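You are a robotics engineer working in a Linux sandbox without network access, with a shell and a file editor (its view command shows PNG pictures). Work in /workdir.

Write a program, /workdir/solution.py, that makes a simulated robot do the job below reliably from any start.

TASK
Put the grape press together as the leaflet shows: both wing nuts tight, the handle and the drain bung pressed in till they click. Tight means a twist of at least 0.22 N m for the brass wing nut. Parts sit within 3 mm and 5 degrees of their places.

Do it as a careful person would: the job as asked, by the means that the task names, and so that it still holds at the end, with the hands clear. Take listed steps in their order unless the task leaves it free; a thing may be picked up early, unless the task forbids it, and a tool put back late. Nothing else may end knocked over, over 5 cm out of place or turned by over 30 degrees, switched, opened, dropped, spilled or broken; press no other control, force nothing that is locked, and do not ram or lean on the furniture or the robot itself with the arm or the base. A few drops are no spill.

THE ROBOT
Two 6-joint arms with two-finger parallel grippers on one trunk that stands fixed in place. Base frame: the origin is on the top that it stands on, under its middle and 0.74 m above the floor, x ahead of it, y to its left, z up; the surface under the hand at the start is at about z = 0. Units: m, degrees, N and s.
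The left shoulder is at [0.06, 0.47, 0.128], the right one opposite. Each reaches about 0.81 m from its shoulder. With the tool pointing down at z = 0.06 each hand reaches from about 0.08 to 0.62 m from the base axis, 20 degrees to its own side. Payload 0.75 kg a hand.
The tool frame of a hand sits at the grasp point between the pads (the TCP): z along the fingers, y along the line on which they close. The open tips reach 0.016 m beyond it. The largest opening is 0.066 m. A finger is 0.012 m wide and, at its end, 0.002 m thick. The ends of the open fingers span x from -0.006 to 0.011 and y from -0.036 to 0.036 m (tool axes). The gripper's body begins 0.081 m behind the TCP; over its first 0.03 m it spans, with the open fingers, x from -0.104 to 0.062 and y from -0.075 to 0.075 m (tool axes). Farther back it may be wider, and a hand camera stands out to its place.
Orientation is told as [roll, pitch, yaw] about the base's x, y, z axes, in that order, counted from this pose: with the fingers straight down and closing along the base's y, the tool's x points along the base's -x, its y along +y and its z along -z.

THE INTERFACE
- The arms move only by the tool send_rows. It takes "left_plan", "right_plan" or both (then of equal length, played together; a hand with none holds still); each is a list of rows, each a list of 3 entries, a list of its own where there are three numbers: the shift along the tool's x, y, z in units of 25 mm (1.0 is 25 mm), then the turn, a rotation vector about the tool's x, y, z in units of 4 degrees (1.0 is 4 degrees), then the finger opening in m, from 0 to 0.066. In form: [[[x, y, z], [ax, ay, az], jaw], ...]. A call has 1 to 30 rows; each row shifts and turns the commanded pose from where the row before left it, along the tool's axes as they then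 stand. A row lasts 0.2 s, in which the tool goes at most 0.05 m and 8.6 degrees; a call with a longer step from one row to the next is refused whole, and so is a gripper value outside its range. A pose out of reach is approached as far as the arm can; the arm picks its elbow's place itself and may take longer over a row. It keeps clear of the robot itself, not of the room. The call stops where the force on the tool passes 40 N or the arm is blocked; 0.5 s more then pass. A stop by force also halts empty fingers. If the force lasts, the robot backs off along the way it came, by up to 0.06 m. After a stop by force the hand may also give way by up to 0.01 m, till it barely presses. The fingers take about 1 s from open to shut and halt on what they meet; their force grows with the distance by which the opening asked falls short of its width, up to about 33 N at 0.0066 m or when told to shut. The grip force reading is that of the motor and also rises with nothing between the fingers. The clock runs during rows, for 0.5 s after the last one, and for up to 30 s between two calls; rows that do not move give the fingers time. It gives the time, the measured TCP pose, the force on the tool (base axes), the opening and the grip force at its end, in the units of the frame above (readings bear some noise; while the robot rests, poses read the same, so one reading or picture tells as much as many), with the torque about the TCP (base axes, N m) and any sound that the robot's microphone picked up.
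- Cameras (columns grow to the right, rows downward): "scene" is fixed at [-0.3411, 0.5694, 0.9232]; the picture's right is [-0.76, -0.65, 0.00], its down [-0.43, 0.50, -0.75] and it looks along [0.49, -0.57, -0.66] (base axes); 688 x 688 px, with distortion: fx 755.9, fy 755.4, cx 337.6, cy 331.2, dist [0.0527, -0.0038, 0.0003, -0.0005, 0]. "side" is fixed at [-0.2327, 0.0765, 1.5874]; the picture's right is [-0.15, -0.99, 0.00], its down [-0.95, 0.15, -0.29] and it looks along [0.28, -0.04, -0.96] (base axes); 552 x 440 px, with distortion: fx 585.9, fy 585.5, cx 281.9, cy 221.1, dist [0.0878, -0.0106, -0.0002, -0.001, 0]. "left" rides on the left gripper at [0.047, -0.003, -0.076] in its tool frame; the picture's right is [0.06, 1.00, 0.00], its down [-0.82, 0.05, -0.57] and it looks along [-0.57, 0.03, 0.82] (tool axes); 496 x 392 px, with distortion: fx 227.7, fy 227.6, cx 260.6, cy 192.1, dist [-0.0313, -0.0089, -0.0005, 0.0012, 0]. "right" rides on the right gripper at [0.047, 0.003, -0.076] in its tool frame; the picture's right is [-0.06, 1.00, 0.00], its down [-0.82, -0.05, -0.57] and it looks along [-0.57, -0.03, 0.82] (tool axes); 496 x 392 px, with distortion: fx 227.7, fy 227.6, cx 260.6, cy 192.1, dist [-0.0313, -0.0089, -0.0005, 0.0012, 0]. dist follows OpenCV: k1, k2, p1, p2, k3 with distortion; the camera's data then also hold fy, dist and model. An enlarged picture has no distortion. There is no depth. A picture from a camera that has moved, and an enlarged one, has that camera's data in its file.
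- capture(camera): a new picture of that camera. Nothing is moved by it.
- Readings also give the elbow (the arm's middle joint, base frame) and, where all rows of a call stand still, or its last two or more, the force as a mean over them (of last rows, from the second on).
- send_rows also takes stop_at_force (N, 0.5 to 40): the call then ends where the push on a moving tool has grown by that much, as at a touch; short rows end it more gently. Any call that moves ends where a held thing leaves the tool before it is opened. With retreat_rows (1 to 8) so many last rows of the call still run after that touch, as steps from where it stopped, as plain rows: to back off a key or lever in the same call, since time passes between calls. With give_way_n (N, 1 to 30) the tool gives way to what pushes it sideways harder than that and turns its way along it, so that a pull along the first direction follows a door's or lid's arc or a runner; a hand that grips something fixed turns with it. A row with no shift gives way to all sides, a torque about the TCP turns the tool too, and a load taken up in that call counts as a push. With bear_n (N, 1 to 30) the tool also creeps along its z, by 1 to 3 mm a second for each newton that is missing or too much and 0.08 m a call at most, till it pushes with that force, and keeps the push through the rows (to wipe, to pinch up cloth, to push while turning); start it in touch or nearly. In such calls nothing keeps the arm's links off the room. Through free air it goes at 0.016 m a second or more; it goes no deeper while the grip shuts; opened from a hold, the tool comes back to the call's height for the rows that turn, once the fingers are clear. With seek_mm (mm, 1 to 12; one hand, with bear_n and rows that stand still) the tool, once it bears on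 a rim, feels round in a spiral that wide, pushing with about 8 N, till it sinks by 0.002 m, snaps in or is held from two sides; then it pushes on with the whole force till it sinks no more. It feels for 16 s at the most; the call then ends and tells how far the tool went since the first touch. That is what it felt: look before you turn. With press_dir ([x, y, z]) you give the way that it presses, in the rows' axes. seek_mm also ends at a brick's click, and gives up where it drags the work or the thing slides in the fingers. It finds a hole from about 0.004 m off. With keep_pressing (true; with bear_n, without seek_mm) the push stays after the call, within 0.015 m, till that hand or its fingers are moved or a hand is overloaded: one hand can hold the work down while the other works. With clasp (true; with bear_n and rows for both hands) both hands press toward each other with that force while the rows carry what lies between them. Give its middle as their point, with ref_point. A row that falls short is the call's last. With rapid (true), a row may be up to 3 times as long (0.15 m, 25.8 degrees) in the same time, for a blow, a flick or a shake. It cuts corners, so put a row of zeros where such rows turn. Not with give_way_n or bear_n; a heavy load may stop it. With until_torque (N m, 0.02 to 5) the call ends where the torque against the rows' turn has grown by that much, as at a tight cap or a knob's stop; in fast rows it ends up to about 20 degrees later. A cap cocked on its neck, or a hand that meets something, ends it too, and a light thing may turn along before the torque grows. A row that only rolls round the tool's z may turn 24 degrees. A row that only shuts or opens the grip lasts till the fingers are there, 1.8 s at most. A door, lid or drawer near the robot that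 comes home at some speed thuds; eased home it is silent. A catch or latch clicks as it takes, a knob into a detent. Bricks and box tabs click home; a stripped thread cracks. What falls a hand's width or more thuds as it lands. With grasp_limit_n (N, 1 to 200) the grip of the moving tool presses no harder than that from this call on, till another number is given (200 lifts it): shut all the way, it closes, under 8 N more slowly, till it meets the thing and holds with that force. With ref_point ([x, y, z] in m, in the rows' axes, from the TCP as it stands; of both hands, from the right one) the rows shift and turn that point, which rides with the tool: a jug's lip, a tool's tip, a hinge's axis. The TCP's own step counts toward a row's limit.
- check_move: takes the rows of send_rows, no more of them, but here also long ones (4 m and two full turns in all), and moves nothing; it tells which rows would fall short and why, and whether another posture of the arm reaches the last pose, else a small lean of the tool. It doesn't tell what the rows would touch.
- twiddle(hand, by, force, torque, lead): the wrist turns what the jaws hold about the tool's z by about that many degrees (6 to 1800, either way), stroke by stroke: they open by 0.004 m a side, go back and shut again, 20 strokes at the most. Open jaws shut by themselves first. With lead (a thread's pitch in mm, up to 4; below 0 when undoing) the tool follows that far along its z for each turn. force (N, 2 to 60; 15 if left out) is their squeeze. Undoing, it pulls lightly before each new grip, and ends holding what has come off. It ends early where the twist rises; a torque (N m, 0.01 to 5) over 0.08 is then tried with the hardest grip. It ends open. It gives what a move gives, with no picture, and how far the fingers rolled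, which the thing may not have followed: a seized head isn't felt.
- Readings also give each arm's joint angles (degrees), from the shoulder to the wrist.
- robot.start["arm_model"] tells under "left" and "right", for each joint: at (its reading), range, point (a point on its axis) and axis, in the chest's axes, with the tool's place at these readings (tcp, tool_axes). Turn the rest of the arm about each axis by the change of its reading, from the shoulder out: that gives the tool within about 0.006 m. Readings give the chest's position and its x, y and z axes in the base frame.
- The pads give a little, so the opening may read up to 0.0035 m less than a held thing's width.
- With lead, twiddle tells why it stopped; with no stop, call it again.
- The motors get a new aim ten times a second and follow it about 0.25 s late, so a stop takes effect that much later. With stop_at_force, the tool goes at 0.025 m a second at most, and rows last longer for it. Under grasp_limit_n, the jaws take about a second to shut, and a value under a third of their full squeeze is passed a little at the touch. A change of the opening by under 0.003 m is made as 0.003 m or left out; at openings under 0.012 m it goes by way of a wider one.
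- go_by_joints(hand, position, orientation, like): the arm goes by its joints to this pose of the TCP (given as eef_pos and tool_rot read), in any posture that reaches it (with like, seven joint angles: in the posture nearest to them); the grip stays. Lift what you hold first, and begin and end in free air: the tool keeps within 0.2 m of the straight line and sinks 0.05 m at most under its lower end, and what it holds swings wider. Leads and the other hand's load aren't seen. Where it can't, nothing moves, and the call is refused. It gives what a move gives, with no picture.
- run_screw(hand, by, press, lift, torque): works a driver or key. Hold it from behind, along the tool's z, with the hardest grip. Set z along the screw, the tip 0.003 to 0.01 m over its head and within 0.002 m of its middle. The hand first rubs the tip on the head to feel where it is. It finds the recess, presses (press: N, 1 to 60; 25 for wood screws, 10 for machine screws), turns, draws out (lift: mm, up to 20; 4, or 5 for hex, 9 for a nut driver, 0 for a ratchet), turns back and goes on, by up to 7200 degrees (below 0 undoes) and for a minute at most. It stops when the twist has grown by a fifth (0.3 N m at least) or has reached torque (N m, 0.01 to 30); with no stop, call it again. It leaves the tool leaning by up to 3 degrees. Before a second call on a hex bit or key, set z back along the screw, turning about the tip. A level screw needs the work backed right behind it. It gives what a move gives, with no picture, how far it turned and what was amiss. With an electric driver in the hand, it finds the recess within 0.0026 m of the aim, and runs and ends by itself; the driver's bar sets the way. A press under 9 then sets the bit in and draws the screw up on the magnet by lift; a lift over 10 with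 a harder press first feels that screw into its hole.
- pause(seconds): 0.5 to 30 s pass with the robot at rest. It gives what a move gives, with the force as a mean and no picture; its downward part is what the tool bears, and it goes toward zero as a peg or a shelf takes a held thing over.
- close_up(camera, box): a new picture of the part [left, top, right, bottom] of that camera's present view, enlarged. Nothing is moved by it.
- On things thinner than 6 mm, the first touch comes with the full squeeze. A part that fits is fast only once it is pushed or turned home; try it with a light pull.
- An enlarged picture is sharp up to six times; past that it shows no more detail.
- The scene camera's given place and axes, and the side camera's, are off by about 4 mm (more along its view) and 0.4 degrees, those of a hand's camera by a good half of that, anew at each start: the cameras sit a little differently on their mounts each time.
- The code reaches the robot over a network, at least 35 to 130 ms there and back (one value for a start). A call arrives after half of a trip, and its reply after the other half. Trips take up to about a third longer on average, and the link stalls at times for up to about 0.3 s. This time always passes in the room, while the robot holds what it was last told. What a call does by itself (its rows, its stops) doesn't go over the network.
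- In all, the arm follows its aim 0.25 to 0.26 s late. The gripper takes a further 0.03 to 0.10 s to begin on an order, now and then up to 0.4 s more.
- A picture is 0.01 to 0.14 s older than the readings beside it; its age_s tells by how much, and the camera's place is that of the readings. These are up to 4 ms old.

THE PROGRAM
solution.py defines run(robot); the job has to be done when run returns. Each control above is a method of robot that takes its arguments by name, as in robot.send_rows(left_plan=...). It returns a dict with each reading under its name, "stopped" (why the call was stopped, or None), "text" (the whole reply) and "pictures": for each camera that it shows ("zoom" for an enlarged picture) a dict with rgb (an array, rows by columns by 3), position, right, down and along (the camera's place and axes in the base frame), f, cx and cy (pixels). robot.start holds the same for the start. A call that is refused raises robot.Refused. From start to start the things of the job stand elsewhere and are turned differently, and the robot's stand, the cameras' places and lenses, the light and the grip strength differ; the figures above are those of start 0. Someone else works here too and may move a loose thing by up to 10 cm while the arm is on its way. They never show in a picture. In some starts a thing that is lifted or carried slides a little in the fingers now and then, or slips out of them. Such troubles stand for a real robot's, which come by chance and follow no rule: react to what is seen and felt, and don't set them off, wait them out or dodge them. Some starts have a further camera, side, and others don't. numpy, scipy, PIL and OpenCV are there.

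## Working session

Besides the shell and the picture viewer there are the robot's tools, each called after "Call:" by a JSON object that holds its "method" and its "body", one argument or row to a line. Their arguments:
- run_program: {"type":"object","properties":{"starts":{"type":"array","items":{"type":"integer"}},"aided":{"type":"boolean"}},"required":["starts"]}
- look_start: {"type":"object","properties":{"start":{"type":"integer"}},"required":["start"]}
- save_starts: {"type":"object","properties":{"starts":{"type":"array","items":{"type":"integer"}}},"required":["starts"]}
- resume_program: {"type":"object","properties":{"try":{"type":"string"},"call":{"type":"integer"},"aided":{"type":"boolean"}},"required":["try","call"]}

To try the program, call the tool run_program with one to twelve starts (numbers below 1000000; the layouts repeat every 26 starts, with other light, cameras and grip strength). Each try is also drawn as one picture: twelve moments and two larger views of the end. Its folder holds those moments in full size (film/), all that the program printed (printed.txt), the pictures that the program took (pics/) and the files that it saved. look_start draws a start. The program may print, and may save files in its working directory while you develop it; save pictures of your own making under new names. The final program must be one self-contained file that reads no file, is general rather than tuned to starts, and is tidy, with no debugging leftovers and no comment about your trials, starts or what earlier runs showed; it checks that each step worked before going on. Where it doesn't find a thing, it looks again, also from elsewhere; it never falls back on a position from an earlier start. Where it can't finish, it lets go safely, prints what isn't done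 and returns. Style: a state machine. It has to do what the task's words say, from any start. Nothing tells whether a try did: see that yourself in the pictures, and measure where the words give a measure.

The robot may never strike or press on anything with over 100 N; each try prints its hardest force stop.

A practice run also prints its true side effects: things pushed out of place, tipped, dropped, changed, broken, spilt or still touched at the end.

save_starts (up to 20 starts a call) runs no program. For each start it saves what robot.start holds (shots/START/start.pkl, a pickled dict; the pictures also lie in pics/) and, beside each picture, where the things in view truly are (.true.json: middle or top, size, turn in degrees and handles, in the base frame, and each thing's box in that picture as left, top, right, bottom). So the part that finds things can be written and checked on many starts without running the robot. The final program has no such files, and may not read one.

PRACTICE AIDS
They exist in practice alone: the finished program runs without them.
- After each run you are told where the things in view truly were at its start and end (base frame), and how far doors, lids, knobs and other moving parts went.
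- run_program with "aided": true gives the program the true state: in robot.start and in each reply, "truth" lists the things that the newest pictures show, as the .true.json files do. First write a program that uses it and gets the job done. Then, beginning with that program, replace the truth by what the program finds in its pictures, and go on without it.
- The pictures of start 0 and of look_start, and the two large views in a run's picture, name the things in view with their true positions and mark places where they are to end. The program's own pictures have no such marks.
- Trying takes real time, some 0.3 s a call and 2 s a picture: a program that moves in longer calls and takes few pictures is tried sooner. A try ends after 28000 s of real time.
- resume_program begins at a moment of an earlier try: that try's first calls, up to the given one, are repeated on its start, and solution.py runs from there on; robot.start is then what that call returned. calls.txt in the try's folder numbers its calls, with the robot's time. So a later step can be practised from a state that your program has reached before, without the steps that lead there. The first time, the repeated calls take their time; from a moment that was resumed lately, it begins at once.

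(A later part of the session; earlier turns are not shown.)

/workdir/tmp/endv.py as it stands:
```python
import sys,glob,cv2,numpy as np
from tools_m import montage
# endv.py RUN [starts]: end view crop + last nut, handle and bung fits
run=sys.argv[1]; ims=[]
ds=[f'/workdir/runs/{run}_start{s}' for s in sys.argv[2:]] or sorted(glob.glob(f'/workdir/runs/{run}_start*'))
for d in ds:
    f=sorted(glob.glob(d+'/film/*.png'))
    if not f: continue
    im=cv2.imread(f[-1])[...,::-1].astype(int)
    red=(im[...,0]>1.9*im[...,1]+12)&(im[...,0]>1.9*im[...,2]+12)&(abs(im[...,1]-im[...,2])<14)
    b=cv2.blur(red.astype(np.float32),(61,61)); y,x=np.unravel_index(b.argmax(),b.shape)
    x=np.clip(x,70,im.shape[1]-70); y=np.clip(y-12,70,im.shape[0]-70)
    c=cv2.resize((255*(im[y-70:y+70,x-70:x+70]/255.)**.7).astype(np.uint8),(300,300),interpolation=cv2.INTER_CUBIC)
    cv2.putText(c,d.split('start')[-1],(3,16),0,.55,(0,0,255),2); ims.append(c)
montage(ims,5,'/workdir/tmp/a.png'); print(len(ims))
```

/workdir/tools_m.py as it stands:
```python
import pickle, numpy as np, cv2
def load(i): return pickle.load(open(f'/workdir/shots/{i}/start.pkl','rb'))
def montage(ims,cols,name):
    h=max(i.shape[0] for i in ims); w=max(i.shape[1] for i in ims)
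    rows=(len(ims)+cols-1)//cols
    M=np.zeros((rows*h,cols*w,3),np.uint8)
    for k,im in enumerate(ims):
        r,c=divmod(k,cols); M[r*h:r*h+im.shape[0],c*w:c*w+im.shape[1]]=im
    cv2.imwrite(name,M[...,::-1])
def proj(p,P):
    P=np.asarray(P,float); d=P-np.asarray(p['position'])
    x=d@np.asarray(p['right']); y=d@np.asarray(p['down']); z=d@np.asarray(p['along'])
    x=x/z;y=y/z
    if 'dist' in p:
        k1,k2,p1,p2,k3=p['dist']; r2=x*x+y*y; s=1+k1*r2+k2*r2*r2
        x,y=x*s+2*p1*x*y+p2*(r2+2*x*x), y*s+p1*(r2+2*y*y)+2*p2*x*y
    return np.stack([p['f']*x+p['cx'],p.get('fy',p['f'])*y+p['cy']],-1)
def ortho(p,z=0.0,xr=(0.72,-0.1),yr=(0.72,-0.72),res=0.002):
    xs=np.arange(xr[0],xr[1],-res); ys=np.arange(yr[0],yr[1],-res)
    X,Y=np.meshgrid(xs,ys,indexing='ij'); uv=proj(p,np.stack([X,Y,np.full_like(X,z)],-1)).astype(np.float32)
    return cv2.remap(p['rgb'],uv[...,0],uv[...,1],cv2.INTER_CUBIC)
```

```bash
cd /workdir; for r in 235 241 252 251 258; do echo "## $r"; ./lg 056_start$r 130 | sed -n '/== top hoop/,/== follower\|== relay/p' | grep "seated\|centre\|press" | cut -d' ' -f1,3-; done; echo; ./lg 056_start241 140 | sed -n '/== beam/,/== left wing/p' | grep "==\|over\|gate\|more\|sway \|down\|seated\|SETBACK" | cut -d' ' -f1,3- | head -48
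```

```text
## 235
426 seated [0.8 1.1 -1.9|-0.2 0.3 -0.0] high -1.44 False
## 241
583 seated [0.5 -0.7 -3.2|-0.9 0.5 -0.0] high -1.88 False
## 252
441 seated [-0.0 0.6 -1.0|0.3 0.2 0.0] high -0.49 False
## 251
363 seated [-0.8 -0.6 -0.3|0.1 0.6 -0.0] high 0.46 False
## 258
400 seated [2.0 -1.3 -0.7|-0.2 0.0 -0.0] high -0.51 False
404 centre right [ 2.   -1.86 -0.  ] [1.5 -1.5 0.8|0.0 0.1 -0.0] w 13.90
407 centred [0.2 0.2 1.5|0.2 -0.0 -0.0]
410 seated [-0.6 -0.7 -1.4|-0.1 -0.1 -0.0] high -1.20 False

654 == beam right grip 11 1.32 [0.12 0.   0.  ] [ 0.29 -0.05  0.12]
673 over [0.5 -0.9 30.9|-0.2 -0.1 -0.1]
674 gate [0.5 1.6 -1.2|0.1 -0.5 0.5]
676 sway [-0.0 -0.6 -7.7|-0.8 0.3 -0.0]
679 down [3.1 0.4 19.5|0.9 -0.8 -0.3]
683 seated [2.4 3.8 16.4|3.6 -1.2 -0.2] high 23.53 False
698 seated [-1.9 3.9 21.1|3.8 -2.2 1.3] high 28.83 False
713 seated [0.3 9.5 15.4|6.2 -2.8 1.6] high 27.68 False
728 seated [3.8 4.7 20.4|6.1 -6.8 1.3] high 32.90 False
742 seated [1.8 2.9 20.4|5.5 -5.1 1.3] high 31.66 False
742 SETBACK check beam the beam stands too high []
746 snap recover left [0.29 0.02 0.29] w 48.00
746 == beam right grip 12 1.65 [ 0.3  -0.05  0.14] [ 0.29 -0.05  0.12]
754 SETBACK take beam stopped in row 7 (right hand): the held thing left the tool; ['grasp', 'line', 'follow']
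761 snap recover right [ 0.26 -0.06  0.3 ] w 8.00
794 seated [1.1 4.6 19.6|6.0 -5.8 2.9] high 31.72 False
794 SETBACK check beam the beam stands too high []
798 snap recover left [0.26 0.02 0.28] w 48.00
798 == beam right grip 12 1.15 [ 0.3  -0.05  0.14] [ 0.29 -0.05  0.12]
815 over [-0.1 1.3 31.8|0.1 -0.1 0.2]
816 gate [0.3 1.1 -1.7|0.1 -0.3 0.2]
818 sway [-0.5 -3.4 -9.3|-1.1 0.8 -0.3]
822 SETBACK insert beam stopped in row 5 (right hand): the held thing left the tool; ['lower', 'bring', 'line']
829 snap recover right [ 0.26 -0.05  0.27] w 8.00
859 seated [1.6 9.0 16.9|5.5 -3.3 1.2] high 27.97 False
873 seated [2.1 9.6 15.5|6.5 -3.8 1.4] high 28.34 False
888 seated [1.6 3.0 23.4|4.2 -5.5 1.0] high 32.40 False
904 seated [4.2 4.6 20.3|6.2 -6.8 1.2] high 33.08 False
904 SETBACK check beam the beam stands too high []
908 snap recover left [0.27 0.01 0.28] w 48.00
908 == beam right grip 10 1.97 [ 0.3  -0.05  0.14] [ 0.29 -0.05  0.12]
927 over [-0.3 0.9 33.0|0.2 0.0 0.1]
928 gate [0.4 1.6 -4.9|0.2 0.0 0.1]
934 SETBACK insert beam stopped in row 5 (right hand): the held thing left the tool; ['lower', 'bring', 'line']
941 snap recover right [ 0.28 -0.06  0.26] w 8.00
970 seated [-1.5 1.7 -3.2|-0.6 -1.2 0.1] high -1.84 False
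970 == left wing nut right grip 4 4.15 [ 0.2  -0.32 -0.  ] [0.29 0.04 0.18]
```

```bash
cd /workdir && ./sb 056_start251 6 1 170 | cut -d' ' -f1,3-; echo; ./lg 056_start252 150 | sed -n '/== bung\|== relay bung/,$p' | grep -v "snap \|share\|unsettled\|search" | cut -d' ' -f1,3- | head -50; ./py tmp/endv.py 056 | tail -1
```

```text
708 over [-0.3 -0.1 3.7|-0.1 0.2 -0.1]
709 touch [1.0 3.1 1.0|0.8 -0.3 0.0]
715 over [-0.7 -0.1 3.6|-0.1 0.2 -0.0]
716 touch [0.5 1.7 -1.0|0.5 -0.3 0.0]
718 snap plug right [ 0.18 -0.01  0.06] w 16.50
721 hold bung [-2.6 0.3 -3.3|-0.2 -8.9 -0.7] 0.82 342 w 16.50
721 SETBACK insert bung out of reach ['posture_for']

819 == relay bung right grip 37 2.59 [ 0.02 -0.27  0.01] [0.09 0.02 0.01]
821 refit bung [37.4 -12.8 0.0|-0.2 -0.3 176.7] 0.77 345
821 SETBACK take bung the bung lies another way ['grasp']
825 == bung right grip 1 2.08 [ 0.06 -0.28  0.01] [ 0.19 -0.    0.01]
827 refit bung [-0.6 -0.7 -0.4|-0.1 -0.2 -0.1] 0.74 362
828 at [-1.6 1.8 -0.8|-0.1 -0.1 0.1] q [124.66  18.92 128.31 -26.3   80.99 162.29]
830 shut [0.4 -0.2 -0.8|-0.1 0.0 -0.1] 16.40 32.60
834 hold bung [1.7 -0.0 2.9|0.3 5.8 0.5] 0.78 292 w 16.40
836 base [0.5 0.4 -1.7|-0.0 -0.1 0.1] 0.72 207
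841 over [-0.5 0.4 4.6|0.0 0.0 0.4]
842 touch [1.2 2.6 0.6|1.1 -0.2 -0.0]
846 over [-0.1 0.4 4.5|0.0 -0.1 0.1]
847 touch [0.9 2.5 -1.6|0.8 -0.3 0.2]
854 refit bung [-0.3 1.0 -0.1|1.0 0.1 0.1] 0.02 335 0.10 0.09
854 SETBACK check bung the bung is not where it was ['refit_in_seat', 'refit']
858 press right 3 0.18 [ 74.34  29.22  80.5    0.    70.28 149.7 ]
862 refit bung [0.0 0.1 -0.3|0.1 0.1 -0.1] 0.01 374 0.02 0.02
862 SETBACK press bung the bung is not where it was ['refit_in_seat', 'refit']
866 press right 9 0.18 [ 74.34  29.22  80.5    0.    70.28 149.7 ]
870 refit bung [0.2 -0.1 -0.1|0.0 -0.0 -0.1] 0.01 369 0.01 0.02
870 SETBACK press bung the bung is not where it was ['refit_in_seat', 'refit']
892 refit bung [-0.1 2.0 -0.3|0.3 0.3 -3.6] 0.77 113 0.81 0.25 0.31
893 == relay bung left grip 32 1.57 [0.16 0.02 0.01] [0.3  0.2  0.01]
896 refit bung [0.3 -0.5 0.8|-0.1 0.1 0.1] 0.87 330
898 at [0.3 -1.8 2.0|-0.3 -0.1 0.3] q [-76.36  21.09 103.26   2.41  40.45  -8.49]
902 shut [0.8 -1.5 1.5|-0.3 -0.3 0.2] 30.70 32.90
904 hold bung [1.5 -0.6 0.2|0.4 0.4 0.0] 0.88 305 w 30.70
906 hold bung [-0.2 0.1 0.4|0.4 1.0 -0.1] 0.85 298 w 30.70
908 down 3.65
911 == bung left grip 1 0.17 [0.3  0.2  0.01] [ 0.19 -0.    0.01]
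913 refit bung [-0.4 -1.0 0.2|-0.2 0.2 0.3] 0.75 369
915 at [-0.1 -0.1 -1.6|-0.2 0.3 0.0] q [-20.48  28.61 109.59 -48.17  76.44 141.18]
918 shut [0.2 -0.3 0.8|-0.2 0.2 -0.3] 16.40 33.00
921 hold bung [-0.0 -0.5 -0.6|-0.3 -0.2 0.2] 0.77 334 w 16.40
923 base [-1.0 -0.1 0.4|0.0 -0.0 0.0] 0.77 196
926 over [-0.3 0.1 4.1|-0.1 -0.0 -0.0]
927 touch [0.9 -2.5 -0.7|-0.6 -0.5 -0.3]
933 over [0.4 -0.6 4.3|-0.4 -0.1 0.1]
934 touch [1.5 -1.7 -0.3|-0.6 -0.4 0.1]
940 hold bung [-0.2 -0.3 -1.4|0.3 -2.2 0.3] 0.79 349 w 16.40
942 base [-1.5 0.0 0.3|-0.1 -0.0 -0.1] 0.78 188
947 over [-0.3 -0.0 2.3|0.2 0.1 -0.0]
948 touch [0.6 -2.7 0.1|-0.9 -0.2 0.0]
952 over [-0.2 0.4 3.6|0.1 -0.1 0.2]
953 touch [1.0 1.6 -4.4|0.0 -0.3 0.1]
960 refit bung [-1.1 -1.6 0.5|1.5 1.1 0.5] 0.76 390
960 seated [-1.6 0.4 6.1|1.4 0.9 -0.0] high 6.33 False
960 press left 3 0.18 [ -74.64   31.03   77.4     0.     71.57 -149.69]
964 refit bung [0.3 0.5 -0.2|-0.1 -0.0 -0.1] 0.76 367
972 6 [-1.45  1.29 -2.14] [-4.3 12.4  8.9]
10
```

View /workdir/tmp/a.png

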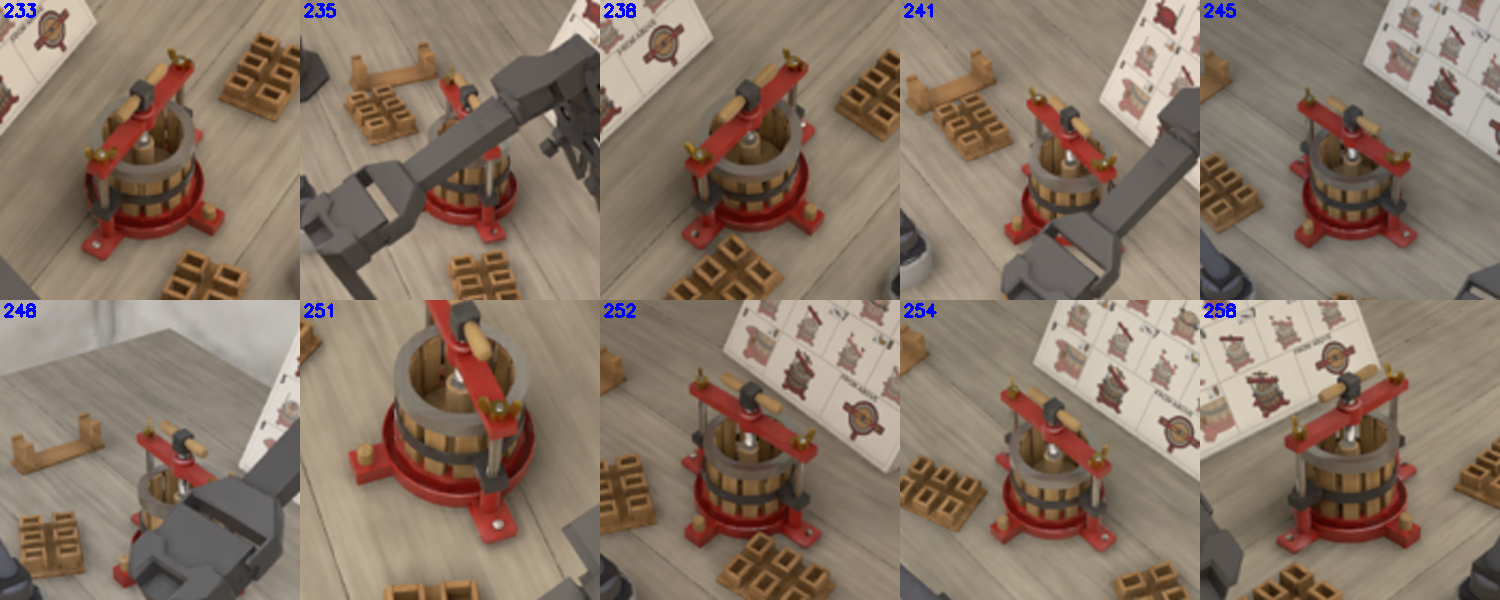

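```bash
cd /workdir && wc -l src/* && ls
```

```text
   118 src/a_geom.py
   145 src/b_mesh.py
   279 src/c_parts.py
   340 src/d_vision.py
   354 src/e_arm.py
   173 src/f_space.py
   184 src/g_find.py
   139 src/h_cell.py
   214 src/i_plan.py
   228 src/j_hands.py
   588 src/k_job.py
  2762 total
__pycache__
build.py
core.py
dev.py
dims.py
ed.py
hooks.py
kin0.py
lg
mv.py
mv2.py
pics
py
runs
sb
shots
solution.py
src
start0
tmp
tools_m.py
x_1.py
x_10.py
x_11.py
x_12.py
x_13.py
x_14.py
x_15.py
x_16.py
x_17.py
x_18.py
x_19.py
x_2.py
x_20.py
x_3.py
x_4.py
x_5.py
x_6.py
x_7.py
x_8.py
x_9.py
x_all.py
x_drop.py
x_hang.py
x_look.py
x_probe.py
x_set.py
x_steps.py
x_survey.py
```

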